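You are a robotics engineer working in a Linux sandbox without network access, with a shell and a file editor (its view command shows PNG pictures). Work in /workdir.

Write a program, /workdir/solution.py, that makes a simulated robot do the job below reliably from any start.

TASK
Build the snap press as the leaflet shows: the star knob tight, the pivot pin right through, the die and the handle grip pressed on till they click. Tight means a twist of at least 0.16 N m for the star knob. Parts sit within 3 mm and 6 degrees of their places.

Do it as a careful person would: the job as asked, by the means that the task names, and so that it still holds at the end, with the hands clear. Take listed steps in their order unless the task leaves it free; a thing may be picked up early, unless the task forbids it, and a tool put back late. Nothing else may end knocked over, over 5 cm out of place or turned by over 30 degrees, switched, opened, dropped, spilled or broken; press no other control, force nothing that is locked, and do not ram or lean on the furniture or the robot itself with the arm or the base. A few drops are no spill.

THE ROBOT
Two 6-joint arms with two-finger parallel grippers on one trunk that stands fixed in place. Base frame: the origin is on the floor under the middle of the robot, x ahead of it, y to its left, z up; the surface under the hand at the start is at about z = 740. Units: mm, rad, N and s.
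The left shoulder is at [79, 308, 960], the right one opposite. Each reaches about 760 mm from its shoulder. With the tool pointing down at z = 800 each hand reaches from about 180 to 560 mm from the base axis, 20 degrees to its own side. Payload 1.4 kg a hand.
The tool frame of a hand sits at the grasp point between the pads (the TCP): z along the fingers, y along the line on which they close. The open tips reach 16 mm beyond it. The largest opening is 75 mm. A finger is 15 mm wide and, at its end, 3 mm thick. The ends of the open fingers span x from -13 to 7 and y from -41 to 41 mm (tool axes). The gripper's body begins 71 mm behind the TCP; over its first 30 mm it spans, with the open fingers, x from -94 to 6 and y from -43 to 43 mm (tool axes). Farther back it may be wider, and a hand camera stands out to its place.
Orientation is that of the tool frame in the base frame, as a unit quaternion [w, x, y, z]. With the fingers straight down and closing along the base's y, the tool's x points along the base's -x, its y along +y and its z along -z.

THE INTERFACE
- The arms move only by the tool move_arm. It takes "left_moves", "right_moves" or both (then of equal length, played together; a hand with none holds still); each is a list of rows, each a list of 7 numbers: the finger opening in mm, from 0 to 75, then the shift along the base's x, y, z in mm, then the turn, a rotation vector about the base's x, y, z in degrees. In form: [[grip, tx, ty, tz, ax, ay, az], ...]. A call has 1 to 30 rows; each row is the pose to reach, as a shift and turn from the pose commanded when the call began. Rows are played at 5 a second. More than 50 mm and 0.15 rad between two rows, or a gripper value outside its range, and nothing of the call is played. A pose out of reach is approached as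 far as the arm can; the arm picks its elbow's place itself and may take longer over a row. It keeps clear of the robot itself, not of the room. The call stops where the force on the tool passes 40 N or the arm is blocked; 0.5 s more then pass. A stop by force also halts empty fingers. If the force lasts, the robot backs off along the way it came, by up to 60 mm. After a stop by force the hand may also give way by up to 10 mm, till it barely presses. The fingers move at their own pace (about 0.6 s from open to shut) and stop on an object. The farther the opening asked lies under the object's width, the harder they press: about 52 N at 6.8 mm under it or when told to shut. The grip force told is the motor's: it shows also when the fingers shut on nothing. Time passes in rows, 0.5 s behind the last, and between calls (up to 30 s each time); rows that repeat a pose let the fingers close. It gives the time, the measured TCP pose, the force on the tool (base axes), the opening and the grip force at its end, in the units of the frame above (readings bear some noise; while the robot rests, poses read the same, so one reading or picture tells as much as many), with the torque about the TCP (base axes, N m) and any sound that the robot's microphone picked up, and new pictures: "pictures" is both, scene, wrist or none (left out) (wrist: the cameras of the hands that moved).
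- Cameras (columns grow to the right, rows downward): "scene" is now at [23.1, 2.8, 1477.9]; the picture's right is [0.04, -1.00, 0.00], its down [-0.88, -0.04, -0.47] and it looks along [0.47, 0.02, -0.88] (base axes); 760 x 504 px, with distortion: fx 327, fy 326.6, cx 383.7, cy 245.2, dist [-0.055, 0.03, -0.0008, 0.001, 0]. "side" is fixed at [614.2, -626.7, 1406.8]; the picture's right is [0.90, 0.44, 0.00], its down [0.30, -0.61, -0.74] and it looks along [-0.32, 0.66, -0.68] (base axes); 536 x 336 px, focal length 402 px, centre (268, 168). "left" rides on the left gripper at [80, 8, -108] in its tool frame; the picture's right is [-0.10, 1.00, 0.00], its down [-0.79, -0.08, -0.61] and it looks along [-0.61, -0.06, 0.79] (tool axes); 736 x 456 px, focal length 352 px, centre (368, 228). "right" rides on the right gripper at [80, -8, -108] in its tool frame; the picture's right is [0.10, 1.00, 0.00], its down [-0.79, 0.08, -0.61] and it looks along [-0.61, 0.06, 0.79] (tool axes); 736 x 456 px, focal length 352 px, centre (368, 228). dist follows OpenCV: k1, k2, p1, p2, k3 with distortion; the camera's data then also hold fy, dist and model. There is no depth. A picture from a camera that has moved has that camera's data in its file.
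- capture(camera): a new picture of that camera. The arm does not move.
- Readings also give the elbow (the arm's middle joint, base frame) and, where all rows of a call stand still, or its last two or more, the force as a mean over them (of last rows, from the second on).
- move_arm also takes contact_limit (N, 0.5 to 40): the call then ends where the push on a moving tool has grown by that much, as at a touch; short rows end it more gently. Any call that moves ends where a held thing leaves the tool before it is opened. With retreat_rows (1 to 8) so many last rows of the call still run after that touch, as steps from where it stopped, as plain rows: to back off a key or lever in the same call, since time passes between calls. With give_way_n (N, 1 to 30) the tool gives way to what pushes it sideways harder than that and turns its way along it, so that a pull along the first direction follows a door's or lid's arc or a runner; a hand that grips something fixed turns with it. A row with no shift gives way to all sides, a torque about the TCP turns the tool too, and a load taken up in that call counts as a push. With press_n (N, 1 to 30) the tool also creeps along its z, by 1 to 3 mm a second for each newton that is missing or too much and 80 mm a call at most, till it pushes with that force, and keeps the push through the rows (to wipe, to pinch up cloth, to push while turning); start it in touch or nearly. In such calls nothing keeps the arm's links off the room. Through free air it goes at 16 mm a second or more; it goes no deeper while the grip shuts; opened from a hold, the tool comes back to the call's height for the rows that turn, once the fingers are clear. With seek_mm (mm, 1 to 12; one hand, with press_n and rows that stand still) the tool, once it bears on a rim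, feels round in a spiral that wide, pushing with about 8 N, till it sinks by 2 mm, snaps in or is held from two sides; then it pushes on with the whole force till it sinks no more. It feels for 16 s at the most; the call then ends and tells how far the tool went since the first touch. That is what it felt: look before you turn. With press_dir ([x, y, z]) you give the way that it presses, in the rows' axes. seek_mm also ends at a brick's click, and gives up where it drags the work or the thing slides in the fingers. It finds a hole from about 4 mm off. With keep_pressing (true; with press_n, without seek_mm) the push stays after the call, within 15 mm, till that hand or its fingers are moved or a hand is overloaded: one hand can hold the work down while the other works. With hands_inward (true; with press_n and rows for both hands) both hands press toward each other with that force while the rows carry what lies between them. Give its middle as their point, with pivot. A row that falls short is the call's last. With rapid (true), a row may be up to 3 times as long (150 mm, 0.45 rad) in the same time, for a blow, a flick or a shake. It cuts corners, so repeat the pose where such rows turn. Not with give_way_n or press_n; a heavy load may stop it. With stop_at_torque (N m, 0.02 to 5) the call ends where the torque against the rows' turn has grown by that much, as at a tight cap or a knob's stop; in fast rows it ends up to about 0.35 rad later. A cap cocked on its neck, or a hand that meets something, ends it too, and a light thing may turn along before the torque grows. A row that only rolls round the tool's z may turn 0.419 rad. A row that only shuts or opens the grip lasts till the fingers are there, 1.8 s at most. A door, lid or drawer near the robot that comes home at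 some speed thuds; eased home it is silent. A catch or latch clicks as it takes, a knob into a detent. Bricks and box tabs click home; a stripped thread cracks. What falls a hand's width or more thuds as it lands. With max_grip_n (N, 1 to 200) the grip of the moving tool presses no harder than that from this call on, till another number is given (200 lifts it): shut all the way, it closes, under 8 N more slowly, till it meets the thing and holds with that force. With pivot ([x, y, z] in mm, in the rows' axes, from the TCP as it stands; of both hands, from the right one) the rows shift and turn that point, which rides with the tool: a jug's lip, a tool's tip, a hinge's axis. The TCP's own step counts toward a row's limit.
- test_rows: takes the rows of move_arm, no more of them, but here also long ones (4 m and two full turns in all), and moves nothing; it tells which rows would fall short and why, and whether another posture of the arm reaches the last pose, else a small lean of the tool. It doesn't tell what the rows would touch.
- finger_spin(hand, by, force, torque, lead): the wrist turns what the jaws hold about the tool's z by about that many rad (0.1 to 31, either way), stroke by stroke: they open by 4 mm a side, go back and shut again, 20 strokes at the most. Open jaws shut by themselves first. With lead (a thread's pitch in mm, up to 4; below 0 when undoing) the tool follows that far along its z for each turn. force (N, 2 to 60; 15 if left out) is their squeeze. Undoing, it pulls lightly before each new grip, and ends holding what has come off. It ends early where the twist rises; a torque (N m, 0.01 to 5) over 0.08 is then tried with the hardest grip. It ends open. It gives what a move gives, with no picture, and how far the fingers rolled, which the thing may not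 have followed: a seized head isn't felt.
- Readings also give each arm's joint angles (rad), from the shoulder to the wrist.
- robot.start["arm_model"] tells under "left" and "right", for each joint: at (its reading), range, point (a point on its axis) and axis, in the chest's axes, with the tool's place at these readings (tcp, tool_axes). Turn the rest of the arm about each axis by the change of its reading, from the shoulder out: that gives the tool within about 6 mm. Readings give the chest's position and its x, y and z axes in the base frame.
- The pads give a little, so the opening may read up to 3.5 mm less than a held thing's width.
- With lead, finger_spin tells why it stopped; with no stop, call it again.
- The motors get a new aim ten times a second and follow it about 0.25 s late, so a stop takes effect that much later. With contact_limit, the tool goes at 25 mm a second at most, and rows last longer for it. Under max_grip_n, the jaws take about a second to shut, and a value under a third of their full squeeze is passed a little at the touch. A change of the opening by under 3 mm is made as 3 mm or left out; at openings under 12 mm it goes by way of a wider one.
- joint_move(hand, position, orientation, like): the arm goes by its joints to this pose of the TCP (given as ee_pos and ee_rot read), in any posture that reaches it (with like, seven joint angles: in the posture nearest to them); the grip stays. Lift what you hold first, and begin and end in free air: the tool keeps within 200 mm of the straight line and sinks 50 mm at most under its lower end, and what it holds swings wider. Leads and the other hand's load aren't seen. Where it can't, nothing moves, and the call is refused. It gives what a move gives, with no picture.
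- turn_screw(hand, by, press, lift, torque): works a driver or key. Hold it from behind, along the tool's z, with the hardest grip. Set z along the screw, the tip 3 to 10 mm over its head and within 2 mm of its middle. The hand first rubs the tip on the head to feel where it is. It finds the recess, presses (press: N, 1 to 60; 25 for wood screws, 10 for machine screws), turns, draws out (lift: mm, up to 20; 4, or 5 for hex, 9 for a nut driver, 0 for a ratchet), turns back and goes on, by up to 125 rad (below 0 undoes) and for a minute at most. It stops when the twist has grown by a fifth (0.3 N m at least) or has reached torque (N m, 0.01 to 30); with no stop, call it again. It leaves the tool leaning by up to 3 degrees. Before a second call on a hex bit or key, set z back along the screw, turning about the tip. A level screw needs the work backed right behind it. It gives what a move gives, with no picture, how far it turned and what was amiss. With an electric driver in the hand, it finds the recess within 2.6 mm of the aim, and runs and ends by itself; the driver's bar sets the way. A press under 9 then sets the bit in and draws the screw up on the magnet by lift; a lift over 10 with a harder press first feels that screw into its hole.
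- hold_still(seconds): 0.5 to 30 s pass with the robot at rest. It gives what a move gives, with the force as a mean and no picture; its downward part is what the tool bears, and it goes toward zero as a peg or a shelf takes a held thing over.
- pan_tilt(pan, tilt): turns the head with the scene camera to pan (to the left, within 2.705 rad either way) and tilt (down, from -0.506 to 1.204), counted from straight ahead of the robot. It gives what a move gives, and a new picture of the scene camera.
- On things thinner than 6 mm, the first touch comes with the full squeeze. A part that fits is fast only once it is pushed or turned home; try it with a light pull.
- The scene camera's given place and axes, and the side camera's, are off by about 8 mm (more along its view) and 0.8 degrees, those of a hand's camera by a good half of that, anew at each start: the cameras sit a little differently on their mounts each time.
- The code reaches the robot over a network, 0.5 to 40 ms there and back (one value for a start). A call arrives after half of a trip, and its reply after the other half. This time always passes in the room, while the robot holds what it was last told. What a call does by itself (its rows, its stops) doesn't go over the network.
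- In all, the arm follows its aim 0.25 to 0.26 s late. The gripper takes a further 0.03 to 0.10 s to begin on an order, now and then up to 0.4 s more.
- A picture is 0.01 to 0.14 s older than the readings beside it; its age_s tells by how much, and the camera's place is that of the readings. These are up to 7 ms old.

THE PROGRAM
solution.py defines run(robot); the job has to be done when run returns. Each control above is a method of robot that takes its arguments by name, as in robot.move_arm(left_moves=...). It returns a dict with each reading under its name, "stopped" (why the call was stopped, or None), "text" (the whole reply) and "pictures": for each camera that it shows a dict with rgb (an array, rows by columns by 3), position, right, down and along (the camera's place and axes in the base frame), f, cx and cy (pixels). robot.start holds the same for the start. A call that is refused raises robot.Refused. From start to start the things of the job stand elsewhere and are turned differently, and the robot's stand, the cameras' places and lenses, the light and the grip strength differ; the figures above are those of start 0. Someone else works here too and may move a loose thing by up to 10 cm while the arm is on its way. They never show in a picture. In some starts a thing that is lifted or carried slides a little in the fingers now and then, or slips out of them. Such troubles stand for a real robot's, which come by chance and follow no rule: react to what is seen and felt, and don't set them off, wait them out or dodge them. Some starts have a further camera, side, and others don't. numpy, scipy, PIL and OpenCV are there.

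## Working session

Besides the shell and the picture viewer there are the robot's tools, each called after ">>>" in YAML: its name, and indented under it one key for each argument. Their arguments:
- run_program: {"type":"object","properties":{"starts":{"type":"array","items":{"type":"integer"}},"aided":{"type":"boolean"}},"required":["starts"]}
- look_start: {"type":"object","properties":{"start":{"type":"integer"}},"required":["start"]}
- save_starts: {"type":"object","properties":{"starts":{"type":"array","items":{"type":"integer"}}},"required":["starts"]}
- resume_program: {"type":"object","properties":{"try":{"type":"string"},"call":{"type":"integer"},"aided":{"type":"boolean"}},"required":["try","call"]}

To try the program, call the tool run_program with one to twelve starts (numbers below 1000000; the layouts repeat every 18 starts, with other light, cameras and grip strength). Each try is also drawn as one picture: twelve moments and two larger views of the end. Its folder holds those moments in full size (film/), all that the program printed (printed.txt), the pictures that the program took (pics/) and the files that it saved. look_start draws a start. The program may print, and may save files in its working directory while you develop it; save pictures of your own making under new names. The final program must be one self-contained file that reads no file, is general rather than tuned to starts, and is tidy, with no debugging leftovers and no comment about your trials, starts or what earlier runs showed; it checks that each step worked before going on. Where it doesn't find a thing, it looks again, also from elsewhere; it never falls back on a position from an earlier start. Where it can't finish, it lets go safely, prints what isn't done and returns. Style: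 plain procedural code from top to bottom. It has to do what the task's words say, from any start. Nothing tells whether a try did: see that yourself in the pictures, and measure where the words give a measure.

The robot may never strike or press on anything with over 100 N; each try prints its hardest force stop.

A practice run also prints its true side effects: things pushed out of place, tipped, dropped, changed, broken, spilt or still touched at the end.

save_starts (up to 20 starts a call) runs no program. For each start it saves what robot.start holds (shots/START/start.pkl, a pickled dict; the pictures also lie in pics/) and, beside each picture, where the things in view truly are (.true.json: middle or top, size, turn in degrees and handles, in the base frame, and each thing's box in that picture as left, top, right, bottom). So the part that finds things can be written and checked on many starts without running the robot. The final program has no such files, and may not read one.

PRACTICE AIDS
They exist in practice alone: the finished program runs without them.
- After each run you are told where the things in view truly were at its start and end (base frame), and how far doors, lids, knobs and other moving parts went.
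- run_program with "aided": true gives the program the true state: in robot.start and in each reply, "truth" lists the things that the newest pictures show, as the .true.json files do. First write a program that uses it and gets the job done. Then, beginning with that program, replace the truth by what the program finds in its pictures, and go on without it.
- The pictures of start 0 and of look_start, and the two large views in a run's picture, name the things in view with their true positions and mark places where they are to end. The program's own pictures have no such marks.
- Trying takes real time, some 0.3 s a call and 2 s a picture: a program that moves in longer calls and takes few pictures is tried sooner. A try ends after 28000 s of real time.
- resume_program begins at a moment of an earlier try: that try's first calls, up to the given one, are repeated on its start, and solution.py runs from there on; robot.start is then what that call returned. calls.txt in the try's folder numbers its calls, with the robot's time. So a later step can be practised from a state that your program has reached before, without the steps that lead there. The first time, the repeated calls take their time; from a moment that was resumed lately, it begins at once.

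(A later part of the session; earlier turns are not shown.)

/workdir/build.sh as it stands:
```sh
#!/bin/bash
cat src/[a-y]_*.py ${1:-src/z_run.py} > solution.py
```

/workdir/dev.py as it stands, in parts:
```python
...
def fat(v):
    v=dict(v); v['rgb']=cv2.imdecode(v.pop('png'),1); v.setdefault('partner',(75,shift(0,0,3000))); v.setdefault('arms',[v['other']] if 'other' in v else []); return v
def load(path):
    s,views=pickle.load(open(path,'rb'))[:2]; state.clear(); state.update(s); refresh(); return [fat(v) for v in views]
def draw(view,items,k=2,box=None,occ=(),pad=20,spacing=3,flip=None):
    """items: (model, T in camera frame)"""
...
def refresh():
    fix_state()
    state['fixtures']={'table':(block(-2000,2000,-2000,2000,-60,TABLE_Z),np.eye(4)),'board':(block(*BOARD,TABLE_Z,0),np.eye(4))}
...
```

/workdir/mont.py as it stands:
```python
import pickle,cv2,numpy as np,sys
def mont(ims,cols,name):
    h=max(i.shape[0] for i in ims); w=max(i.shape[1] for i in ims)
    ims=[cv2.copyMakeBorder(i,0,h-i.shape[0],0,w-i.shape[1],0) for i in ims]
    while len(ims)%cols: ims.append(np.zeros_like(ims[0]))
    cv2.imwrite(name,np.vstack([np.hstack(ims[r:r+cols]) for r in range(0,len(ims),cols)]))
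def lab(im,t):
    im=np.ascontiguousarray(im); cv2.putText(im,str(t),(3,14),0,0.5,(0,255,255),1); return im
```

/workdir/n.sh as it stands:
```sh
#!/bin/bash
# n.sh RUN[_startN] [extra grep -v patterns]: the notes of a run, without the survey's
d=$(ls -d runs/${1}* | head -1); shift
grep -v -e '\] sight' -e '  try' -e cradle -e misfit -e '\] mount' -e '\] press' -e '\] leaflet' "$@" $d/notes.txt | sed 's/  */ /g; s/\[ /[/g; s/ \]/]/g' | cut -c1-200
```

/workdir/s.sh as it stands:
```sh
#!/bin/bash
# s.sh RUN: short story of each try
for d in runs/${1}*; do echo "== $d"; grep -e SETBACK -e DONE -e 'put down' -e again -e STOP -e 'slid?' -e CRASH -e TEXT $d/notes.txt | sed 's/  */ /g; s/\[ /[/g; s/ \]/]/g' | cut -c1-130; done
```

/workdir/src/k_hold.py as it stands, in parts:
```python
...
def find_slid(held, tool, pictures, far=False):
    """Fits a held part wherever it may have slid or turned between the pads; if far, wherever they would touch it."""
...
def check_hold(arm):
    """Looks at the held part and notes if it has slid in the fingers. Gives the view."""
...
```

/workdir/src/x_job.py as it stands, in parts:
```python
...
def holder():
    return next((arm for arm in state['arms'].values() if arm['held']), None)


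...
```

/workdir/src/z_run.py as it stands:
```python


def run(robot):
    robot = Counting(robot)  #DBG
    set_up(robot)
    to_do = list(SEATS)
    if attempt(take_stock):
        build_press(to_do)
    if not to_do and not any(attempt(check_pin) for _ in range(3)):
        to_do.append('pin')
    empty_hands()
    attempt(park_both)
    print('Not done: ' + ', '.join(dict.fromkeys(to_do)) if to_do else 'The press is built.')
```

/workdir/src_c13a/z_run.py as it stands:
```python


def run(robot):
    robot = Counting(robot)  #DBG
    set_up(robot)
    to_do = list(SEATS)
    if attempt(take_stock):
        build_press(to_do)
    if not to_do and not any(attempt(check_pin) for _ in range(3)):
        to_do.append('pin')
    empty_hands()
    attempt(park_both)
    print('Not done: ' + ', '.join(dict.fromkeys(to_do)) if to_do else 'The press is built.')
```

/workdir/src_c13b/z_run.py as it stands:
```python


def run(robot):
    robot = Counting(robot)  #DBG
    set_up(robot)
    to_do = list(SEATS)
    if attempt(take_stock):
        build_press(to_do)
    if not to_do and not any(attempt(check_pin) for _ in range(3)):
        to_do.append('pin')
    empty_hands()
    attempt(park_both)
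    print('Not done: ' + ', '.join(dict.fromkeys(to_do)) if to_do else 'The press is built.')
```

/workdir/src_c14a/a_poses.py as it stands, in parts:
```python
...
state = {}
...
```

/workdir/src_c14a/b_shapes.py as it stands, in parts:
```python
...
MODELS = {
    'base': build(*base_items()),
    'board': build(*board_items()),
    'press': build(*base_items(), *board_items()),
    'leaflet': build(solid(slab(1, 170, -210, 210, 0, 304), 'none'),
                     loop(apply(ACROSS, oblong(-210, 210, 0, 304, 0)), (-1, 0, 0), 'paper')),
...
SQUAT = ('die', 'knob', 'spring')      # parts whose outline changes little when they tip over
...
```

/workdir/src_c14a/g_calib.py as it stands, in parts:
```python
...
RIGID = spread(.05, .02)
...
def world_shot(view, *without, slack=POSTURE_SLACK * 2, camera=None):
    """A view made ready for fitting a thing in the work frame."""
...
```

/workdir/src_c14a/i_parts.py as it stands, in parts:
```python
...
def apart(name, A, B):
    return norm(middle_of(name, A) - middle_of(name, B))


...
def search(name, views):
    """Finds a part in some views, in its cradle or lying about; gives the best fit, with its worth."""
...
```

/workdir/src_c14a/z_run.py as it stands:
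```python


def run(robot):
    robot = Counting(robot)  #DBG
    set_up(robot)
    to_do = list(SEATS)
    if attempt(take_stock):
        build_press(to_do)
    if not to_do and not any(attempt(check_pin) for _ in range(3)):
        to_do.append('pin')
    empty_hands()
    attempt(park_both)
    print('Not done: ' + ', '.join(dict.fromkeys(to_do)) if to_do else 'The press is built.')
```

```bash
cd /workdir; ./n.sh 055 -e anchor -e receiver -e feed | head -30; python3 - <<'E'
from dev import *
s,views=pickle.load(open(glob.glob('runs/055*/k*_far.pkl')[0],'rb'))[:2]; state.clear(); state.update(s); refresh()
v=fat(views[0]); arm=state['arms']['left']; p=world_shot(v,'head',slack=RIGID)
import time;t=time.time()
f=find_slid(arm['held'],arm['T'],[p],far=True);print(time.time()-t,f['score'])
cv2.imwrite('v/a.png',np.hstack([draw(v,[(MODELS['head'],p['look']@T)],k=1) for T in (state['things']['head'],f['T'])]))
E
```

```text
[104 1] restored 154 [array([0., 0., -0., -0., 0., 0.]), array([0., 0., 0., 0., 0., -0.])]
[104 4] far slide k014@156 0.51 272 [30. 0.2 15.2 0.4 -0.7 0.1]
[104 4] SETBACK the head has slid far in the fingers k015@156
[104 5] put down head [-108.41 -11.22 0.] 1.0 0
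[105 5] hold head k016@158 w 29.7 score 0.47 276 [0.3 0.2 0.2 -0.1 0.7 -0.1] F [-0.5 -0.2 -3.1]
[130 5] eased [0.8 0.2 0.9 0. -0.1 0.] [0.01 0.6 -4.6]
[130 5] down [0.5 -0.6 1.9 -0.7 -0.1 -0.1] [0.01 0.6 -4.6]
[133 5] lies 0.45 [-0.6 0.9 -0.2 0.2 -0. -0.2]
[134 7] plan head left direct score 0.93 start 1.0 goal 1.0 sure 0.93 w 38.0 lean 49.08 best [1. 1.] [1. 1.]
[136 7] last look head k017@191 0.46 244 [-0.04 -0.29 -0.09]
[142 7] at grasp [-0.4 0.1 0.3 0.1 0. -0.2] [-1.19 1.61 1.8] 38.0
[143 7] hold head k018@199 w 38.0 score 0.49 209 [0. 0.1 -0.3 0. -0.3 0.5] F [0.5 -0.4 -5.5]
[146 8] watch [-38.55 -68.08 120.75] own [6.16 194.96 34.89] 1353
[146 8] measure head k019@205 0.53 [207, 198] [0.47 0.61] by [1.1 1.2 -1.6 0.2 -0.6 -0.4] seat [1.8 1.9 58.8 -0.1 -0.7 -0.2] sd [0.32 0.36 0.42]
[148 9] measure head k020@209 0.53 [193, 193] [0.44 0.63] by [-0.3 -0. -0.5 0.2 0.2 0.] seat [-0.1 -0.1 49.1 0.1 0.2 -0.] sd [0.34 0.41 0.51]
[152 9] measure head k021@215 0.53 [194, 201] [0.42 0.64] by [-0.4 -0.7 0.6 -0.3 -0.1 -0.1] seat [-0.8 -0.6 39. -0.2 -0.1 0.] sd [0.36 0.42 0.54]
[154 10] watch [-175.34 -32.63 -52.47] own [-36.95 -69.93 116.17] 1328
[154 10] measure head k022@221 0.54 [194, 203, 215] [0.43 0.64 0.57] by [-0.1 -0.4 0.6 -0.2 0.1 -0.1] seat [-0.9 -1. 39.5 -0.4 0. -0.1] sd [0.32 0.23 0.25]
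[171 10] eased [-0.2 0.2 0.2 0.2 0.2 -0.] [-1.61 -0.89 -4.5]
[171 10] measure head k023@240 0.51 [177, 164] [0.44 0.59] by [0.8 -0.4 0.1 -0.4 0.3 0.4] seat [0.6 -0.2 0.3 -0.2 0.5 0.3] sd [0.62 0.34 0.37]
[174 11] measure head k024@245 0.52 [224, 211] [0.43 0.63] by [-1. 0.5 0.9 -0.9 -0.1 -0.6] seat [-0.1 -0.3 0.3 -1.2 0.1 -0.2] sd [0.71 0.35 0.37]
[174 11] DONE head k025@245 [-0.1 -0.3 0.3 -1.2 0.1 -0.2] False
3.9447038173675537 0.5086682586516944
```

View /workdir/v/a.png

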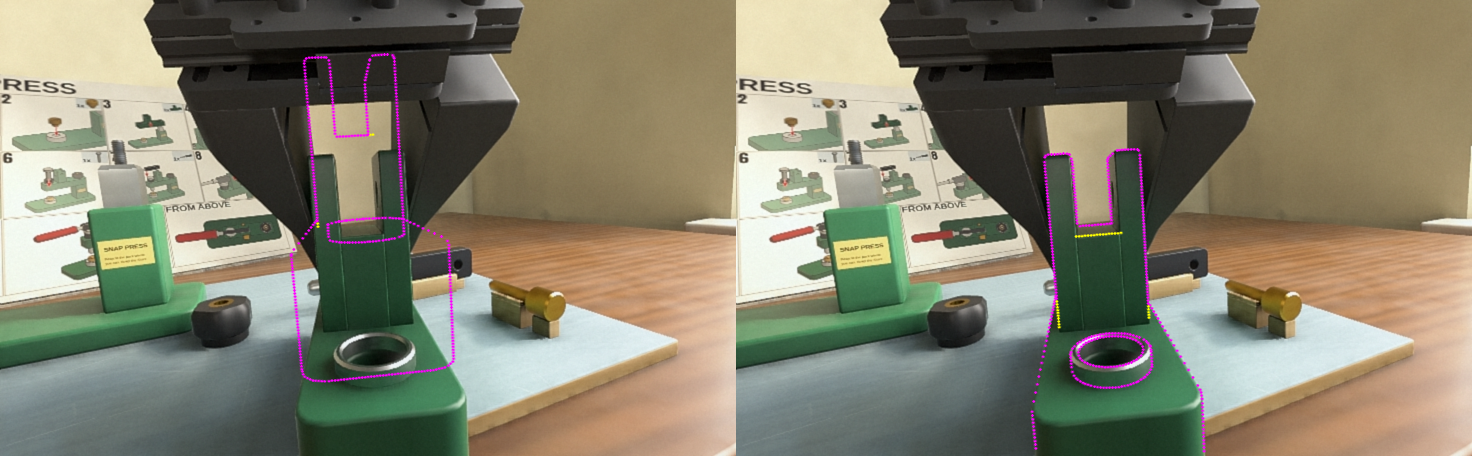

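```bash
cd /workdir; cat > t76.py <<'E'
"""replays check_hold on saved holds with a poor fit"""
exec(open('dev.py').read())
import io,contextlib,sys,re,copy
np.set_printoptions(precision=1,suppress=True,linewidth=200)
half=int(sys.argv[1]); keep=lambda *a:''
runs=sorted(glob.glob('runs/04[5-9]*')+glob.glob('runs/05[0234]*'))
for d in runs[half::2]:
    for l in open(d+'/notes.txt').read().split('\n'):
        m=re.search(r'\] hold (\w+) k(\d+)@\d+ w [\d.]+ score ([\d.]+) (\d+)',l)
        if not m or m[1] in SQUAT or float(m[3])>.32: continue
        s,views=pickle.load(open(glob.glob(d+'/k%s_*'%m[2])[0],'rb'))[:2]; state.clear(); state.update(s); refresh()
        v=fat(views[0]); take_view=lambda arm:v; arm=holder(); g=arm['held']['grasp']; arm['held']['score']=.6
        out=io.StringIO()
        with contextlib.redirect_stdout(out): check_hold(arm)
        print(d[5:],m[1],m[2],m[3],m[4],'moved %.1f'%apart(m[1],g,arm['held']['grasp']),out.getvalue().split('\n')[0][:80],flush=True)
E
(OMP_NUM_THREADS=1 python3 t76.py 0 > p0.txt 2>&1 &) ; OMP_NUM_THREADS=1 timeout 500 python3 t76.py 1 > p1.txt 2>&1; sleep 20; cat p0.txt p1.txt | cut -c1-150
```

```text
046_start114 head 029 0.3 201 moved 0.0 slid? 0.3 0.34 [ 1.8  0.2  2.2 -0.4  0.6 -0.1]
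047_start109 pin 150 0.28 22 moved 4.7 slid? 0.28 0.59 [ 3.4 -0.2 -3.6 -0.  -1.3 -0. ]
047_start109 pin 156 0.32 22 moved 0.0 hold pin  w 14.3 score 0.32 22 [ 0.5 -0.   0.4  0.3 -1.6  0.1] F [ 0.9 -1.9  0. 
047_start109 pin 158 0.31 23 moved 0.0 hold pin  w 14.3 score 0.31 23 [ 0.8  0.  -0.3 -0.2  2.2 -0.1] F [ 0.9 -1.9  0. 
053_start129 head 035 0.31 181 moved 0.0 slid? 0.31 0.31 [-2.   0.3  1.1 -0.2 -0.4 -0. ]
052_start141 pin 111 0.32 25 moved 0.0 hold pin  w 14.4 score 0.32 25 [-0.8 -0.1 -0.   0.3  1.6  0.2] F [-1.6 -0.6  0.1
```

```bash
cd /workdir; ./s.sh 054_start139; ./s.sh 054_start14; ./s.sh 054_start133; ./n.sh 054_start139 -e anchor -e feed -e receiver| sed -n '/DONE die/,/DONE head/p' | cut -c1-180 | head -30;  ./n.sh 054_start140 -e anchor -e feed -e receiver| sed -n '/DONE pin/,/DONE grip/p' | cut -c1-180 | head -12; grep -B6 -A6 'no free way' runs/054_start143/notes.txt | cut -c1-180
```

```text
== runs/054_start139
[84 39] TEXT ['heard: snap'] {}
[91 40] DONE die k012@142 [-0.3 0.2 0.2 1.7 1.2 -0.] True
[91 41] SETBACK no hand gets at the head k013@142
[100 43] put down head [-156.91 -70.53 19.] 1.0 0
[144 46] put down head [-152. -5.21 19.] 1.0 0
[215 59] DONE head k029@293 [0.1 -0.1 0.6 -1.2 0. 0.1] False
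[227 62] slid? 0.43 0.43 [1.5 0.5 -3.6 0.1 -5.8 0.1]
[560 73] DONE knob k039@660 [-0.2 -0.3 0.6 -0.6 0.2 -0.] False
[641 90] DONE spring k054@772 [0.2 -0.2 -1.1 0.7 0.5 -0.] False
[691 99] DONE ram k064@841 [0. -0.1 0.4 -0.1 -0. -0.] False
[732 105] DONE lever k073@899 [-0.9 1.3 0.4 -1.2 -0.2 -0.4] False
[790 120] DONE pin k083@979 [-0.3 -0.2 0.9 0. -0.4 -0.] False
[855 129] TEXT ['heard: snap'] {}
[875 131] DONE grip k095@1089 [-0.7 1. -2.3 -0.8 -0.8 0.] True
== runs/054_start140
[89 41] TEXT ['heard: snap'] {}
[96 42] DONE die k011@145 [0.5 -0.1 -0.8 -0.4 -1.3 0.] True
[139 46] DONE head k020@205 [-0.2 -0.4 0.7 -1.2 -0. 0.1] False
[150 49] slid? 0.42 0.55 [-0.9 -0.1 1.9 -0. -0.6 -0.]
[426 66] DONE knob k036@530 [-0. -0.4 1.2 -0.4 0.3 -0.] False
[467 78] DONE spring k045@588 [-0.5 -0.2 -1.5 -0.1 0.5 0.] False
[515 88] DONE ram k054@653 [0.1 -0. 0.6 -0.1 0.1 0.] False
[548 95] DONE lever k063@703 [-2. -1.5 2.7 -0.9 0.2 -0.3] False
[611 114] DONE pin k073@788 [0.1 0.1 0.7 -0.1 0.1 -0.] False
[624 119] SETBACK the fingers missed the grip k075@802
[632 121] again grip k077@816 1.12 [-49.73 219.77 17.39]
[690 131] TEXT ['heard: snap'] {}
[712 133] DONE grip k090@923 [-1.1 1.9 -2.6 -1.8 -0.7 -0.] True
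== runs/054_start143
[77 37] TEXT ['heard: snap'] {}
[84 38] DONE die k011@133 [-0.6 0.1 0.1 1.2 1.7 -0.] True
[130 41] DONE head k020@196 [-0.3 0.1 1. -1.5 0.2 0.1] False
[291 52] DONE knob k030@379 [-0.3 0.5 0.5 0.2 0.7 -0.] False
[348 61] DONE spring k041@457 [-1.3 -0.1 -2.5 0.4 0.4 -0.] False
[392 67] DONE ram k050@518 [-0. 0. 0.4 -0.1 0.2 0.] False
[427 74] DONE lever k060@572 [0.1 -0.8 -0.8 -1. -0.3 -0.2] False
[489 88] DONE pin k070@656 [-0.1 0.1 0.5 -0. 0.1 -0.] False
[489 95] SETBACK no free way for the right arm k071@656
[548 99] TEXT ['heard: snap'] {}
[561 101] DONE grip k083@753 [1. 1.3 -2.3 -0.8 1.2 0.] True
== runs/054_start133
[84 36] TEXT ['heard: snap'] {}
[91 38] DONE die k011@140 [-0.6 0.3 0.1 1.2 1.8 0.] True
[144 46] DONE head k021@212 [2.7 -0.8 1.8 -1.3 -1.1 0.] False
[342 60] DONE knob k035@442 [-0.3 -0.4 0.8 -0.7 0.5 0.] False
[389 69] DONE spring k045@508 [1.3 -0.3 -2.1 -1.2 -1.5 -0.] False
[436 77] DONE ram k054@572 [-0. 0. 0.5 -0.2 -0. 0.] False
[471 86] DONE lever k063@624 [-1.1 0.7 -0.2 -0.3 0.7 0.1] False
[535 99] DONE pin k073@710 [0.1 -0.3 1.9 0. 0. -0.] False
[593 109] TEXT ['heard: snap'] {}
[603 110] DONE grip k084@801 [0.5 -1.1 -2. 1.1 0.4 -0.] True
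[91 40] DONE die k012@142 [-0.3 0.2 0.2 1.7 1.2 -0.] True
[91 41] SETBACK no hand gets at the head k013@142
[91 43] plan head left [-156.91 -70.53 19.] score 0.0 start 0.05 goal 0.0 sure 0.28 w 28.0 lean 47.13 best [0.05 0.] [1. 1.]
[94 43] last look head k014@146 0.69 293 [-0.65 -0.09 0.31]
[99 43] at grasp [0.9 -0.2 0.7 -0.1 0.1 -0.] [-0.9 -0.11 0.6] 27.8
[100 43] hold head k015@153 w 27.8 score 0.52 384 [-0.3 0. -0.1 0.5 0.3 0.2] F [1.01 -0.99 -4.8]
[100 43] put down head [-156.91 -70.53 19.] 1.0 0
[101 43] hold head k016@155 w 27.8 score 0.54 373 [-0.4 0. -0.1 0.5 0.2 0.2] F [1.91 -1.39 -4.9]
[128 44] eased [2.2 -1.5 -0.2 -0.1 -0.5 -0.1] [0.6 -0.3 -3.4]
[128 44] down [1. -2. 2.6 -0.4 -0.6 0.1] [0.6 -0.3 -3.4]
[131 44] lies 0.68 [0.2 -2.2 1.7 0. -0.1 0.1]
[131 46] plan head left [-152. -5.21 19.] score 0.23 start 1.0 goal 0.0 sure 0.66 w 28.0 lean 14.6 best [1. 1.] [1. 1.]
[133 46] last look head k017@189 0.72 327 [0.38 0.32 -0.41]
[143 46] at grasp [1. 1.5 0.2 -0.1 0. -0.] [-0.2 -0.2 -0.3] 27.8
[144 46] hold head k018@201 w 27.8 score 0.7 421 [-0.5 -0.2 -0.8 -0.2 -0.1 -0.3] F [0.7 -0.2 -4.8]
[144 46] put down head [-152. -5.21 19.] 1.0 0
[145 46] hold head k019@203 w 27.8 score 0.69 429 [-0.6 -0.1 -0.8 -0.1 -0.1 -0.3] F [1.3 -0.69 -4.5]
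[174 46] eased [-0.3 0.3 -0.7 0.1 0.1 -0.] [0.29 0.9 -2.6]
[174 46] down [1.5 0.7 -1. 0.3 0.2 0.1] [0.29 0.9 -2.6]
[177 46] lies 0.71 [0.3 0.3 0.2 0.1 -0.4 -0.1]
[177 47] plan head left direct score 0.69 start 1.0 goal 1.0 sure 0.69 w 28.0 lean 7.77 best [1. 1.] [1. 1.]
[179 47] last look head k020@239 0.51 294 [-1.88 -0.5 -0.12]
[187 47] at grasp [0.2 0.7 -0.8 -0.2 -0.2 -0.2] [-0.19 -0.8 0.9] 27.8
[188 47] hold head k021@249 w 27.8 score 0.68 341 [-1.2 -0.2 -0.5 -0.4 2.4 -0.1] F [1. -0.69 -4.]
[191 48] watch [-59.55 -117.15 122.54] own [-115.65 70.78 -17.3] 788
[191 48] measure head k022@255 0.48 [362, 215] [0.42 0.59] by [-0.5 1. 1.4 0.1 2.6 0.6] seat [1.4 1.6 62.6 -0.3 2.7 0.6] sd [0.41 0.53 0.56]
[192 50] slid2? 0.46 0.41 0.46 0.41 [-1.5 -0.1 -0.3 -0.4 2.9 0.1]
[192 50] measure head k023@258 0.46 [364, 225] [0.41 0.56] by [-0.4 -0.9 1.7 -0.1 0.3 -0.1] seat [-0.5 -0.9 52.3 0.1 -0.1 -0.1] sd [0.29 0.26 0.21]
[193 52] slid2? 0.46 0.41 0.46 0.41 [-1.6 -0.1 -0.5 -0.4 2.8 0.3]
[193 52] measure head k024@261 0.46 [361, 226] [0.41 0.56] by [-0.5 -0.4 -1. 0.2 0. -0.1] seat [-0.3 -1.1 48.7 0.1 -0.1 -0.] sd [0.28 0.25 0.21]
[611 114] DONE pin k073@788 [0.1 0.1 0.7 -0.1 0.1 -0.] False
[611 119] plan grip left direct score 0.58 start 0.78 goal 1.0 sure 0.75 w 23.0 lean 5.92 best [1. 0.37] [1. 1.]
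[614 119] last look grip k074@792 0.78 90 [0.53 0.46 0.17]
[622 119] at grasp [-0.6 0.2 -0.3 -0.1 -0. 0.2] [1.1 -0.4 -0.5] 29.9
[624 119] SETBACK the fingers missed the grip k075@802
[625 120] base k076@804 2.53 0.5 0.5 [1.2 0.9 0. 0. -0. -0.6]
[632 121] again grip k077@816 1.12 [-49.73 219.77 17.39]
[632 126] plan grip left direct score 0.53 start 0.95 goal 1.0 sure 0.56 w 23.0 lean 29.26 best [1. 0.38] [1. 1.]
[634 126] last look grip k078@819 0.77 81 [-0.15 0.43 0.14]
[639 126] at grasp [0.4 0.5 1.3 -0. 0.3 0.1] [-1.1 -0.3 0.3] 21.9
[640 126] hold grip k079@826 w 21.9 score 0.87 105 [1.4 0.1 -0.9 0.3 -0.9 -0.7] F [2.4 0.4 -1.3]
[643 127] watch [-173.86 -63.91 -45.19] own [-102.04 82.09 96.26] 914
[489 88]    receiver head 0.72 267 [-0.   0.   0.  -0.1 -0.2  0. ]
[489 88]    anchor left 0.7 79 [-0.6 -0.5  0.4 -0.   0.1  0.3]
[489 88]    anchor right 0.71 184 [-0.6 -0.1 -0.4 -0.  -0.  -0.4]
[489 88] measure pin k069@656 0.52 [37, 44] [0.71 0.41] by [-0.6 -0.1 -0.5  0.1  1.1 -0.1] seat [-0.1 -0.1  0.5 -0.1 -0.1  0. ] sd [0.37 0.36 0.28]
[489 88] DONE pin k070@656 [-0.1  0.1  0.5 -0.   0.1 -0. ] False
[489 92] plan grip left direct score 0.59 start 1.0 goal 0.87 sure 0.68 w 23.0 lean 20.88 best [1. 0.] [1. 1.]
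[489 95] SETBACK no free way for the right arm k071@656
[494 95] sight left 0.25 0.78 439
[494 95] last look grip k072@662 0.81 86 [-0.27 -1.25  0.38]
[499 95] at grasp [-0.4 -0.4  0.9  0.1  0.1 -0.1] [-0.49 -0.61  0.7 ] 21.6
[500 95] hold grip k073@669 w 21.6 score 0.82 116 [-0.   0.1 -1.2 -0.3 -0.2 -0.7] F [ 1.11 -0.79 -1.1 ]
[503 96] watch [ 112.09 -114.68   57.57] own [-76.01 -24.19  30.52] 245
[503 96]    anchor left 0.0 0 [0. 0. 0. 0. 0. 0.]
```

```bash
cd /workdir; ./build.sh; python3 -c "import solution"; rm -rf src_c14b; cp -r src src_c14b
```

```text
(no output)
```

>>> run_program:
  starts: [144,145,146,147,148]

```text
start 144: the program ran to its end; ended at 1318 s after 974 calls; force stops 0; side effects: none; picture: runs/056_start144/film.png
truly, at the start (base frame, mm): press head middle [593.0, 30.0, 759.0], turned -91.0 degrees; return spring middle [246.0, 8.0, 759.0], turned 43.0 degrees; press ram middle [453.0, 107.0, 794.0], turned 150.0 degrees; press lever middle [380.0, -287.0, 769.0], turned 76.0 degrees; pivot pin middle [300.0, -330.0, 767.0], turned -90.0 degrees; lower die middle [318.0, 301.0, 752.0], turned -86.0 degrees; star knob middle [232.0, -187.0, 756.0], turned -174.0 degrees; handle grip middle [385.0, 170.0, 766.0], turned 177.0 degrees; snap press work board middle [385.0, -50.0, 759.0], turned -90.0 degrees; snap press base middle [435.0, -48.0, 814.0], turned -90.0 degrees
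truly, at the end (base frame, mm): press head middle [436.0, -61.0, 877.0], turned -91.0 degrees; return spring middle [437.0, -10.0, 873.0], turned 22.0 degrees; press ram middle [438.0, -10.0, 849.0], turned 48.0 degrees; press lever middle [437.0, 4.0, 906.0], turned 94.0 degrees; pivot pin middle [432.0, -48.0, 906.0], turned -87.0 degrees; lower die middle [435.0, -10.0, 779.0], turned -116.0 degrees; star knob middle [435.0, -110.0, 876.0], turned 100.0 degrees; handle grip middle [437.0, 76.0, 904.0], turned 178.0 degrees; coiled strap middle [311.0, 531.0, 749.0], turned 90.0 degrees; folded orange pouch middle [410.0, 515.0, 749.0], turned -96.0 degrees; pink mailer right inner wall middle [360.0, 656.0, 741.0], turned to 0.0 degrees (shut 90.0, open 0.0); pink mailer right wall top middle [360.0, 690.0, 741.0], turned to 0.0 degrees (shut 90.0, open 0.0); pink mailer right front ear middle [274.0, 733.0, 741.0], turned to -0.0 degrees (shut 90.0, open 0.0); folded green pouch middle [510.0, 550.0, 749.0], turned -86.0 degrees; pink mailer right outer wall middle [360.0, 723.0, 741.0], turned to -0.0 degrees (shut 90.0, open 0.0)
truly, parts that move: pink mailer right front ear turns from 90 (shut) to 0 (open) degrees: -0 at the start, -0 to -0 on the way, -0 at the end; pink mailer right outer wall turns from 90 (shut) to 0 (open) degrees: -0 at the start, -0 to -0 on the way, -0 at the end; pink mailer right inner wall turns from 90 (shut) to 0 (open) degrees: 0 at the start, 0 to 0 on the way, 0 at the end; pink mailer right wall top turns from 90 (shut) to 0 (open) degrees: 0 at the start, 0 to 0 on the way, 0 at the end; pink mailer right back ear turns from 90 (shut) to 0 (open) degrees: 0 at the start, 0 to 0 on the way, 0 at the end; pink mailer right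 lid wing turns from 90 (shut) to 0 (open) degrees: 0 at the start, 0 to 0 on the way, 0 at the end
Setback: the fingers missed the grip
The press is built.

start 145: the program ran to its end; ended at 1659 s after 1127 calls; force stops 0; side effects: none; picture: runs/056_start145/film.png
truly, at the start (base frame, mm): press head middle [504.0, -245.0, 792.0], turned 60.0 degrees; return spring middle [231.0, 110.0, 754.0], turned 146.0 degrees; press ram middle [219.0, 14.0, 785.0], turned -63.0 degrees; press lever middle [380.0, -237.0, 769.0], turned 72.0 degrees; pivot pin middle [300.0, -280.0, 767.0], turned -90.0 degrees; lower die middle [337.0, 272.0, 761.0], turned 30.0 degrees; star knob middle [226.0, -129.0, 751.0], turned 75.0 degrees; handle grip middle [385.0, 220.0, 766.0], turned 177.0 degrees; snap press work board middle [385.0, 0.0, 759.0], turned -90.0 degrees; snap press base middle [435.0, 2.0, 814.0], turned -90.0 degrees
truly, at the end (base frame, mm): press head middle [436.0, -11.0, 877.0], turned -90.0 degrees; return spring middle [436.0, 41.0, 874.0], turned -84.0 degrees; press ram middle [436.0, 40.0, 850.0], turned -20.0 degrees; press lever middle [436.0, 54.0, 906.0], turned 92.0 degrees; pivot pin middle [432.0, 2.0, 907.0], turned -89.0 degrees; lower die middle [435.0, 40.0, 779.0], turned 10.0 degrees; star knob middle [435.0, -60.0, 876.0], turned -172.0 degrees; handle grip middle [436.0, 126.0, 905.0], turned 180.0 degrees; coiled strap middle [311.0, 581.0, 749.0], turned 90.0 degrees; folded orange pouch middle [410.0, 565.0, 749.0], turned -96.0 degrees; pink mailer right inner wall middle [360.0, 706.0, 741.0], turned to 0.0 degrees (shut 90.0, open 0.0); folded green pouch middle [510.0, 600.0, 749.0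], turned -86.0 degrees; pink mailer right wall top middle [360.0, 740.0, 741.0], turned to 0.0 degrees (shut 90.0, open 0.0); pink mailer right front ear middle [274.0, 783.0, 741.0], turned to -0.0 degrees (shut 90.0, open 0.0); pink mailer right outer wall middle [360.0, 773.0, 741.0], turned to -0.0 degrees (shut 90.0, open 0.0)
truly, parts that move: pink mailer right inner wall turns from 90 (shut) to 0 (open) degrees: 0 at the start, 0 to 0 on the way, 0 at the end; pink mailer right wall top turns from 90 (shut) to 0 (open) degrees: 0 at the start, 0 to 0 on the way, 0 at the end; pink mailer right front ear turns from 90 (shut) to 0 (open) degrees: -0 at the start, -0 to -0 on the way, -0 at the end; pink mailer right outer wall turns from 90 (shut) to 0 (open) degrees: -0 at the start, -0 to -0 on the way, -0 at the end; pink mailer right back ear turns from 90 (shut) to 0 (open) degrees: 0 at the start, 0 to 0 on the way, 0 at the end
Setback: something is in the way of the left hand
Setback: something is in the way of the left hand
Setback: no free way for the right arm
The press is built.

start 146: the program ran to its end; ended at 1215 s after 834 calls; force stops 0; side effects: none; picture: runs/056_start146/film.png
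truly, at the start (base frame, mm): press head middle [603.0, -182.0, 787.0], turned -103.0 degrees; return spring middle [289.0, 479.0, 750.0], turned 97.0 degrees; press ram middle [568.0, 52.0, 794.0], turned 127.0 degrees; press lever middle [430.0, -137.0, 769.0], turned 73.0 degrees; pivot pin middle [350.0, -180.0, 767.0], turned -90.0 degrees; lower die middle [364.0, 450.0, 752.0], turned -76.0 degrees; star knob middle [406.0, 8.0, 760.0], turned -76.0 degrees; handle grip middle [435.0, 320.0, 766.0], turned 177.0 degrees; coiled strap middle [361.0, 681.0, 749.0], turned 90.0 degrees; folded orange pouch middle [460.0, 665.0, 749.0], turned -96.0 degrees; snap press base middle [485.0, 102.0, 814.0], turned -90.0 degrees; snap press work board middle [435.0, 100.0, 759.0], turned -90.0 degrees; folded green pouch middle [560.0, 700.0, 749.0], turned -86.0 degrees
truly, at the end (base frame, mm): press head middle [485.0, 88.0, 877.0], turned -90.0 degrees; return spring middle [484.0, 140.0, 874.0], turned -124.0 degrees; press ram middle [485.0, 139.0, 850.0], turned 126.0 degrees; press lever middle [485.0, 153.0, 906.0], turned 92.0 degrees; pivot pin middle [480.0, 101.0, 907.0], turned -89.0 degrees; lower die middle [485.0, 140.0, 779.0], turned 64.0 degrees; star knob middle [485.0, 40.0, 875.0], turned 83.0 degrees; handle grip middle [485.0, 225.0, 905.0], turned 173.0 degrees; coiled strap middle [361.0, 681.0, 749.0], turned 90.0 degrees; folded orange pouch middle [460.0, 665.0, 749.0], turned -96.0 degrees
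truly, parts that move: pink mailer right inner wall turns from 90 (shut) to 0 (open) degrees: 0 at the start, 0 to 0 on the way, 0 at the end; pink mailer right outer wall turns from 90 (shut) to 0 (open) degrees: -0 at the start, -0 to -0 on the way, -0 at the end; pink mailer right front ear turns from 90 (shut) to 0 (open) degrees: -0 at the start, -0 to -0 on the way, -0 at the end
The press is built.

start 147: the program ran to its end; ended at 1266 s after 877 calls; force stops 0; side effects: none; picture: runs/056_start147/film.png
truly, at the start (base frame, mm): press head middle [521.0, -291.0, 792.0], turned -90.0 degrees; return spring middle [305.0, 113.0, 759.0], turned -7.0 degrees; press ram middle [299.0, 50.0, 794.0], turned -144.0 degrees; press lever middle [430.0, -237.0, 769.0], turned 76.0 degrees; pivot pin middle [350.0, -280.0, 767.0], turned -90.0 degrees; lower die middle [366.0, 316.0, 761.0], turned -179.0 degrees; star knob middle [264.0, -138.0, 756.0], turned -76.0 degrees; handle grip middle [435.0, 220.0, 766.0], turned 177.0 degrees; snap press work board middle [435.0, 0.0, 759.0], turned -90.0 degrees; snap press base middle [485.0, 2.0, 814.0], turned -90.0 degrees
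truly, at the end (base frame, mm): press head middle [486.0, -11.0, 877.0], turned -91.0 degrees; return spring middle [487.0, 40.0, 874.0], turned 12.0 degrees; press ram middle [487.0, 40.0, 849.0], turned -140.0 degrees; press lever middle [486.0, 54.0, 906.0], turned 95.0 degrees; pivot pin middle [482.0, 1.0, 906.0], turned -89.0 degrees; lower die middle [485.0, 40.0, 779.0], turned 98.0 degrees; star knob middle [485.0, -60.0, 876.0], turned 11.0 degrees; handle grip middle [485.0, 126.0, 905.0], turned -180.0 degrees; coiled strap middle [361.0, 581.0, 749.0], turned 90.0 degrees; folded orange pouch middle [460.0, 565.0, 749.0], turned -96.0 degrees; pink mailer right inner wall middle [410.0, 706.0, 741.0], turned to 0.0 degrees (shut 90.0, open 0.0)
truly, parts that move: pink mailer right inner wall turns from 90 (shut) to 0 (open) degrees: 0 at the start, 0 to 0 on the way, 0 at the end; pink mailer right wall top turns from 90 (shut) to 0 (open) degrees: 0 at the start, 0 to 0 on the way, 0 at the end; pink mailer right front ear turns from 90 (shut) to 0 (open) degrees: -0 at the start, -0 to -0 on the way, -0 at the end; pink mailer right outer wall turns from 90 (shut) to 0 (open) degrees: -0 at the start, -0 to -0 on the way, -0 at the end; pink mailer right back ear turns from 90 (shut) to 0 (open) degrees: 0 at the start, 0 to 0 on the way, 0 at the end
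Setback: the spring has slipped from the fingers
Setback: no free way for the right arm
The press is built.

start 148: the program ran to its end; ended at 1922 s after 1382 calls; force stops 0; side effects: none; picture: runs/056_start148/film.png
truly, at the start (base frame, mm): press head middle [572.0, -143.0, 792.0], turned -99.0 degrees; return spring middle [303.0, 2.0, 759.0], turned -112.0 degrees; press ram middle [519.0, 298.0, 794.0], turned -19.0 degrees; press lever middle [430.0, -237.0, 769.0], turned 71.0 degrees; pivot pin middle [350.0, -280.0, 767.0], turned -90.0 degrees; lower die middle [362.0, 314.0, 761.0], turned -107.0 degrees; star knob middle [381.0, -223.0, 760.0], turned -46.0 degrees; handle grip middle [435.0, 220.0, 766.0], turned 177.0 degrees; snap press work board middle [435.0, 0.0, 759.0], turned -90.0 degrees; snap press base middle [485.0, 3.0, 814.0], turned -90.0 degrees
truly, at the end (base frame, mm): press head middle [486.0, -11.0, 877.0], turned -91.0 degrees; return spring middle [488.0, 40.0, 874.0], turned -58.0 degrees; press ram middle [487.0, 40.0, 849.0], turned -114.0 degrees; press lever middle [486.0, 54.0, 906.0], turned -87.0 degrees; pivot pin middle [482.0, 2.0, 907.0], turned -87.0 degrees; lower die middle [485.0, 40.0, 779.0], turned -153.0 degrees; star knob middle [485.0, -60.0, 876.0], turned 98.0 degrees; handle grip middle [487.0, 126.0, 905.0], turned 179.0 degrees; coiled strap middle [360.0, 581.0, 749.0], turned 90.0 degrees; folded orange pouch middle [460.0, 565.0, 749.0], turned -96.0 degrees; pink mailer right inner wall middle [410.0, 707.0, 741.0], turned to 0.0 degrees (shut 90.0, open 0.0); pink mailer right wall top middle [410.0, 740.0, 741.0], turned to 0.0 degrees (shut 90.0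, open 0.0); pink mailer right front ear middle [324.0, 783.0, 741.0], turned to -0.0 degrees (shut 90.0, open 0.0)
truly, parts that move: pink mailer right front ear turns from 90 (shut) to 0 (open) degrees: -0 at the start, -0 to -0 on the way, -0 at the end; pink mailer right inner wall turns from 90 (shut) to 0 (open) degrees: 0 at the start, 0 to 0 on the way, 0 at the end; pink mailer right wall top turns from 90 (shut) to 0 (open) degrees: 0 at the start, 0 to 0 on the way, 0 at the end; pink mailer right outer wall turns from 90 (shut) to 0 (open) degrees: -0 at the start, -0 to -0 on the way, -0 at the end; pink mailer right back ear turns from 90 (shut) to 0 (open) degrees: 0 at the start, 0 to 0 on the way, 0 at the end
Setback: the die is not where it was
Setback: the lever has slipped from the fingers
Setback: the lever has slipped from the fingers
Setback: the lever has slipped from the fingers
Setback: the fingers missed the lever
The press is built.
```

```bash
cd /workdir; ./n.sh 056_start148 -e anchor -e feed -e receiver| sed -n '/DONE ram/,/DONE lever/p' | cut -c1-180 | head -60;  ./n.sh 056_start144 -e anchor -e feed -e receiver| sed -n '/DONE pin/,$p' | cut -c1-180 | grep -v watch | head -40
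```

```text
[654 111] DONE ram k060@805 [0. 0.3 0.7 -0.1 0.1 -0.] False
[654 112] plan lever right direct score 0.53 start 0.62 goal 0.96 sure 0.89 w 11.4 lean 47.32 best [1. 1.] [1. 1.]
[657 113] last look lever k061@809 0.73 71 [-0.34 0.47 0.09]
[661 113] at grasp [0.5 -0.7 0.9 0.3 -0.1 -0.] [-1.1 -0.8 0.9] 11.6
[662 113] TEXT ['stopped in row 6 (right hand): the held thing left the tool; the commanded pose is now the measured one'] {}
[662 113] STOP right stopped in row 6 (right hand): the held thing left the tool; the commanded pose is now the measured one [] [-0.6 0.3 -1.1] [-0.08 0.56 0.27 -0.77 0.8 1.73]
[662 113] SETBACK the lever has slipped from the fingers k062@815
[663 113] base k063@817 1.35 0.47 0.47 [0.8 0.6 -0. 0. -0. -0.2]
[670 117] again lever k064@829 0.75 [-9.8 -225.02 8.34]
[670 135] plan lever right [-113.84 72.43 6.29] score 0.0 start 0.82 goal 0.0 sure 0.73 w 24.0 lean 10.27 best [0. 1.] [1. 1.]
[672 135] last look lever k065@832 0.59 162 [0.46 0.19 -0.19]
[680 135] at grasp [0.4 -0.5 0.4 0. 0. -0.] [0.7 0.1 0.3] 23.5
[681 135] hold lever k066@842 w 23.5 score 0.83 188 [-0.6 -0. -0. 0.1 -0.3 -0.3] F [-0.1 0.2 -2.6]
[681 135] put down lever [-113.84 72.43 6.29] 0.83 0
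[682 135] hold lever k067@844 w 23.5 score 0.81 189 [-0.4 -0.1 1.7 0.1 -2.6 -0.3] F [0.21 -1.7 -1.5]
[709 135] eased [-0.7 -0.8 -0.7 -0.3 -0.1 -0.] [0.4 0.6 -0.5]
[709 135] down [3.1 -0. 1.3 -0.3 0.3 2.8] [0.4 0.6 -0.5]
[712 136] lies 0.59 [-0.3 0.7 0.8 0.1 -0. -0.1]
[712 139] plan lever right [5.26 -251.44 12.] score 0.03 start 0.42 goal 0.0 sure 0.31 w 10.9 lean 42.16 best [1. 1.] [1. 1.]
[714 139] last look lever k068@878 0.78 121 [0.15 0.48 -0.15]
[719 139] at grasp [0.7 -0.6 0.4 0.2 0.1 0.1] [-0. 0.3 0.2] 10.0
[720 139] hold lever k069@885 w 10.0 score 0.87 132 [0.2 -0.1 0.5 -0. 0. -0.1] F [0.1 0.4 -3.1]
[720 139] put down lever [5.26 -251.44 12.] 0.64 0
[721 139] TEXT ['stopped in row 30 (right hand): the held thing left the tool; the commanded pose is now the measured one'] {}
[721 139] STOP right stopped in row 30 (right hand): the held thing left the tool; the commanded pose is now the measured one [] [0.7 1. 0.1] [-0.12 0.34 0.8 -2.19 0.26 -0.97]
[721 139] SETBACK the lever has slipped from the fingers k070@887
[722 139] base k071@889 1.09 0.48 0.48 [0.7 0.7 -0. 0. -0. -0.1]
[729 143] again lever k072@901 0.74 [51.57 -220.3 8.43]
[729 146] plan lever right [20.29 -249.66 6.29] score 0.09 start 0.6 goal 0.0 sure 0.73 w 24.0 lean 7.4 best [0. 0.64] [1. 1.]
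[731 146] last look lever k073@904 0.65 153 [0. -0.65 -0.15]
[739 146] at grasp [-1. 0.7 0.1 -0.1 -0.2 0.1] [2.1 0.41 1.4] 23.5
[740 146] hold lever k074@914 w 23.5 score 0.78 166 [-0.7 0.1 0.2 0.5 -0.5 -0.2] F [-4.6 -1.61 -2.7]
[740 146] put down lever [20.29 -249.66 6.29] 0.64 0
[741 146] hold lever k075@916 w 23.5 score 0.76 169 [-0.6 -0. -0.2 0.1 -0. -0.3] F [1.1 0.2 -1.3]
[767 146] eased [-1.9 0.5 0.7 0.1 0.5 0.2] [-1.1 -0.1 -2.4]
[767 146] down [-0.5 -0.8 1.7 0.1 -0.4 -0.1] [-1.1 -0.1 -2.4]
[770 147] lies 0.64 [-0.5 -0.7 2.2 -0.4 0. -0.2]
[770 147] plan lever right direct score 0.4 start 0.84 goal 0.9 sure 0.53 w 10.9 lean 0.02 best [0. 1.] [1. 1.]
[772 147] last look lever k076@949 0.67 128 [0.06 0.2 -0.04]
[782 147] at grasp [-0.2 1.5 0.6 -0.2 -0.1 0.1] [1.1 0.6 1.4] 10.4
[783 147] TEXT ['stopped in row 6 (right hand): the held thing left the tool; the commanded pose is now the measured one'] {}
[783 147] STOP right stopped in row 6 (right hand): the held thing left the tool; the commanded pose is now the measured one [] [0.1 0.2 -1.] [-0.19 0.73 -0.06 -0.72 -0.04 -1.47]
[783 147] SETBACK the lever has slipped from the fingers k077@961
[784 148] base k078@963 1.33 0.48 0.48 [0.9 0.7 -0. 0. -0. -0.1]
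[791 152] again lever k079@975 0.47 [15.88 -245.24 5.85]
[800 158] again lever k080@991 0.46 [14.96 -244.95 7.88]
[800 161] plan lever right [9.99 -249. 6.29] score 0.16 start 0.84 goal 0.0 sure 0.76 w 24.0 lean 16.9 best [0. 0.94] [1. 1.]
[802 162] last look lever k081@994 0.41 152 [0.75 -0.83 -0.1]
[813 162] at grasp [0.6 -0.2 0.2 0.2 -0.1 -0.1] [-0.4 -0.3 0.6] 23.6
[814 162] slid? 0.42 0.42 [0.7 -0. 0.3 -0.1 -2.3 0.1]
[814 162] hold lever k082@1007 w 23.6 score 0.42 179 [0.7 -0. 0.2 -0.1 -2.2 0.1] F [-0.4 0.3 -2.6]
[814 162] put down lever [9.99 -249. 6.29] 0.89 0
[815 162] hold lever k083@1009 w 23.6 score 0.4 180 [0.1 -0.1 0.6 0.1 0.5 -0.1] F [-1.3 -1.5 -1.3]
[840 163] eased [-1.3 -0.4 4.3 -0.1 0.5 0.1] [1.5 0.7 -2.7]
[840 163] down [-5. 0.2 1.3 -0. -0.5 -0.4] [1.5 0.7 -2.7]
[843 163] lies 0.41 [-0.5 0.1 2. -0.4 -0.1 -0.3]
[843 163] plan lever right direct score 0.48 start 1.0 goal 0.9 sure 0.53 w 10.9 lean 0.16 best [0. 1.] [1. 1.]
[845 164] last look lever k084@1041 0.36 126 [0.18 0.15 -0.17]
[854 164] at grasp [-0.6 0.6 -0.2 -0.1 -0.1 -0.1] [0.8 -0.7 0.8] 0.0
[856 164] SETBACK the fingers missed the lever k085@1052
[612 125] DONE pin k081@801 [-0.1 0.2 0.6 -0.3 -0.2 -0.] False
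[612 130] plan grip left direct score 0.43 start 0.59 goal 1.0 sure 0.73 w 23.0 lean 7.66 best [1. 0.74] [1. 1.]
[615 130] last look grip k082@805 0.77 93 [-0.26 0.02 0.18]
[624 130] at grasp [0.3 -0.1 -1. -0.1 -0.1 0.2] [1.3 -0.49 0.2] 29.8
[626 130] SETBACK the fingers missed the grip k083@816
[627 131] base k084@818 1.96 0.5 0.53 [1.4 0.3 0. 0. -0. -0.3]
[634 132] again grip k085@830 1.03 [-49.99 220.11 17.16]
[634 137] plan grip left direct score 0.46 start 0.76 goal 0.89 sure 0.68 w 23.0 lean 22.51 best [1. 0.74] [1. 1.]
[636 137] last look grip k086@833 0.76 88 [0.08 -0.83 0.21]
[641 137] at grasp [0.2 -0.2 1.2 0.5 0.1 -0.1] [-0.2 0.2 0.] 21.4
[642 137] hold grip k087@840 w 21.4 score 0.88 104 [0.7 0.1 -0.9 0.2 -0.7 -0.6] F [2.3 0.21 -2.3]
[645 139] measure grip k088@846 0.79 [105, 92] [0.83 0.77] by [1. 2.1 -0.3 0.7 0. -0.1] seat [-1.7 3. 76. -0.7 -0.2 -0.] sd [0.4 0.75 0.63]
[651 139] measure grip k089@854 0.79 [105, 103] [0.84 0.76] by [0. -0.4 -0.3 -0. -0. 0.] seat [-1.3 1.9 65.9 0.1 0.1 -0.] sd [0.37 0.75 0.56]
[654 139] measure grip k090@859 0.79 [105, 108] [0.83 0.78] by [-0.4 0.3 0.5 -0. 0.2 -0.1] seat [1.4 -0. 53.8 0.3 -0. 0.] sd [0.36 0.76 0.5]
[656 141] measure grip k091@865 0.77 [105, 106, 122] [0.84 0.76 0.73] by [0.3 -1.7 0.8 -0.1 -0.1 0.2] seat [0.1 1.2 54.8 0.2 0.1 -0.] sd [0.29 0.28 0.27]
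[675 141] eased [-2. 1.2 0.1 0.1 0.2 -0.1] [-0.52 -1.34 -1.89]
[675 141] measure grip k092@886 0.84 [107, 108] [0.86 0.85] by [-1.3 -0.9 -0.3 -0.2 0.7 0.2] seat [1.5 1.1 0.6 0.7 -2.2 -0.] sd [1.3 0.37 0.44]
[675 141] fingertip right 0.88 19.85
[696 142] TEXT ['heard: snap'] {}
[698 142] eased [-3.2 -0.4 -1.5 0.1 1.3 0.1] [-0.69 -1.68 -0.8]
[701 143] measure grip k093@916 0.84 [104, 67] [0.85 0.88] by [5.2 0.6 0.9 0.1 -3.2 -0.2] seat [-0.6 0.8 -2.1 -0.9 -0.6 -0.] sd [0.47 0.82 0.74]
[701 143] centre 3.49 -0.76
[706 143] measure grip k094@923 0.8 [107, 50] [0.87 0.74] by [0.3 0.4 -0.1 0. -0.2 0.] seat [-6.5 0.6 -2. -0.9 -4.4 -0.] sd [0.49 0.85 0.72]
[706 143] centre -5.72 -0.22
[709 143] measure grip k095@928 0.82 [107, 63] [0.84 0.84] by [0.6 -0.4 -0.8 -0.1 -0. -0.] seat [-3.6 0.7 -2.7 -1.1 -1.7 0.] sd [0.47 0.84 0.79]
[709 143] centre -0.57 -0.17
[712 144] measure grip k096@933 0.81 [92, 72] [0.84 0.82] by [-0.1 0.5 0.5 -0.1 0.1 0.2] seat [-3.7 0.6 -2.5 -0.9 -1.8 0.] sd [0.48 0.89 0.85]
[712 144] DONE grip k097@933 [2.9 -2.2 -2.5 1.6 1.2 0.] True
[718 145] measure pin k098@943 0.6 [53, 40] [0.71 0.51] by [-0.2 -0.3 1.4 0.1 -0.5 -0.1] seat [-0.1 -0.3 1.9 0.4 -0.7 -0.] sd [0.37 0.37 0.22]
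[718 146] fingertip left 1.0 3.75
[737 146] eased [2.9 -0.5 -1.2 -0. -0.2 0.2] [-1. -0.79 -0.11]
[742 148] measure pin k099@972 0.42 [45, 48] [0.28 0.58] by [-0. -0.2 0.2 -0.3 -0.7 -0.] seat [-0.2 -0.2 0.8 0.2 -0.8 0.] sd [0.39 0.38 0.22]
```

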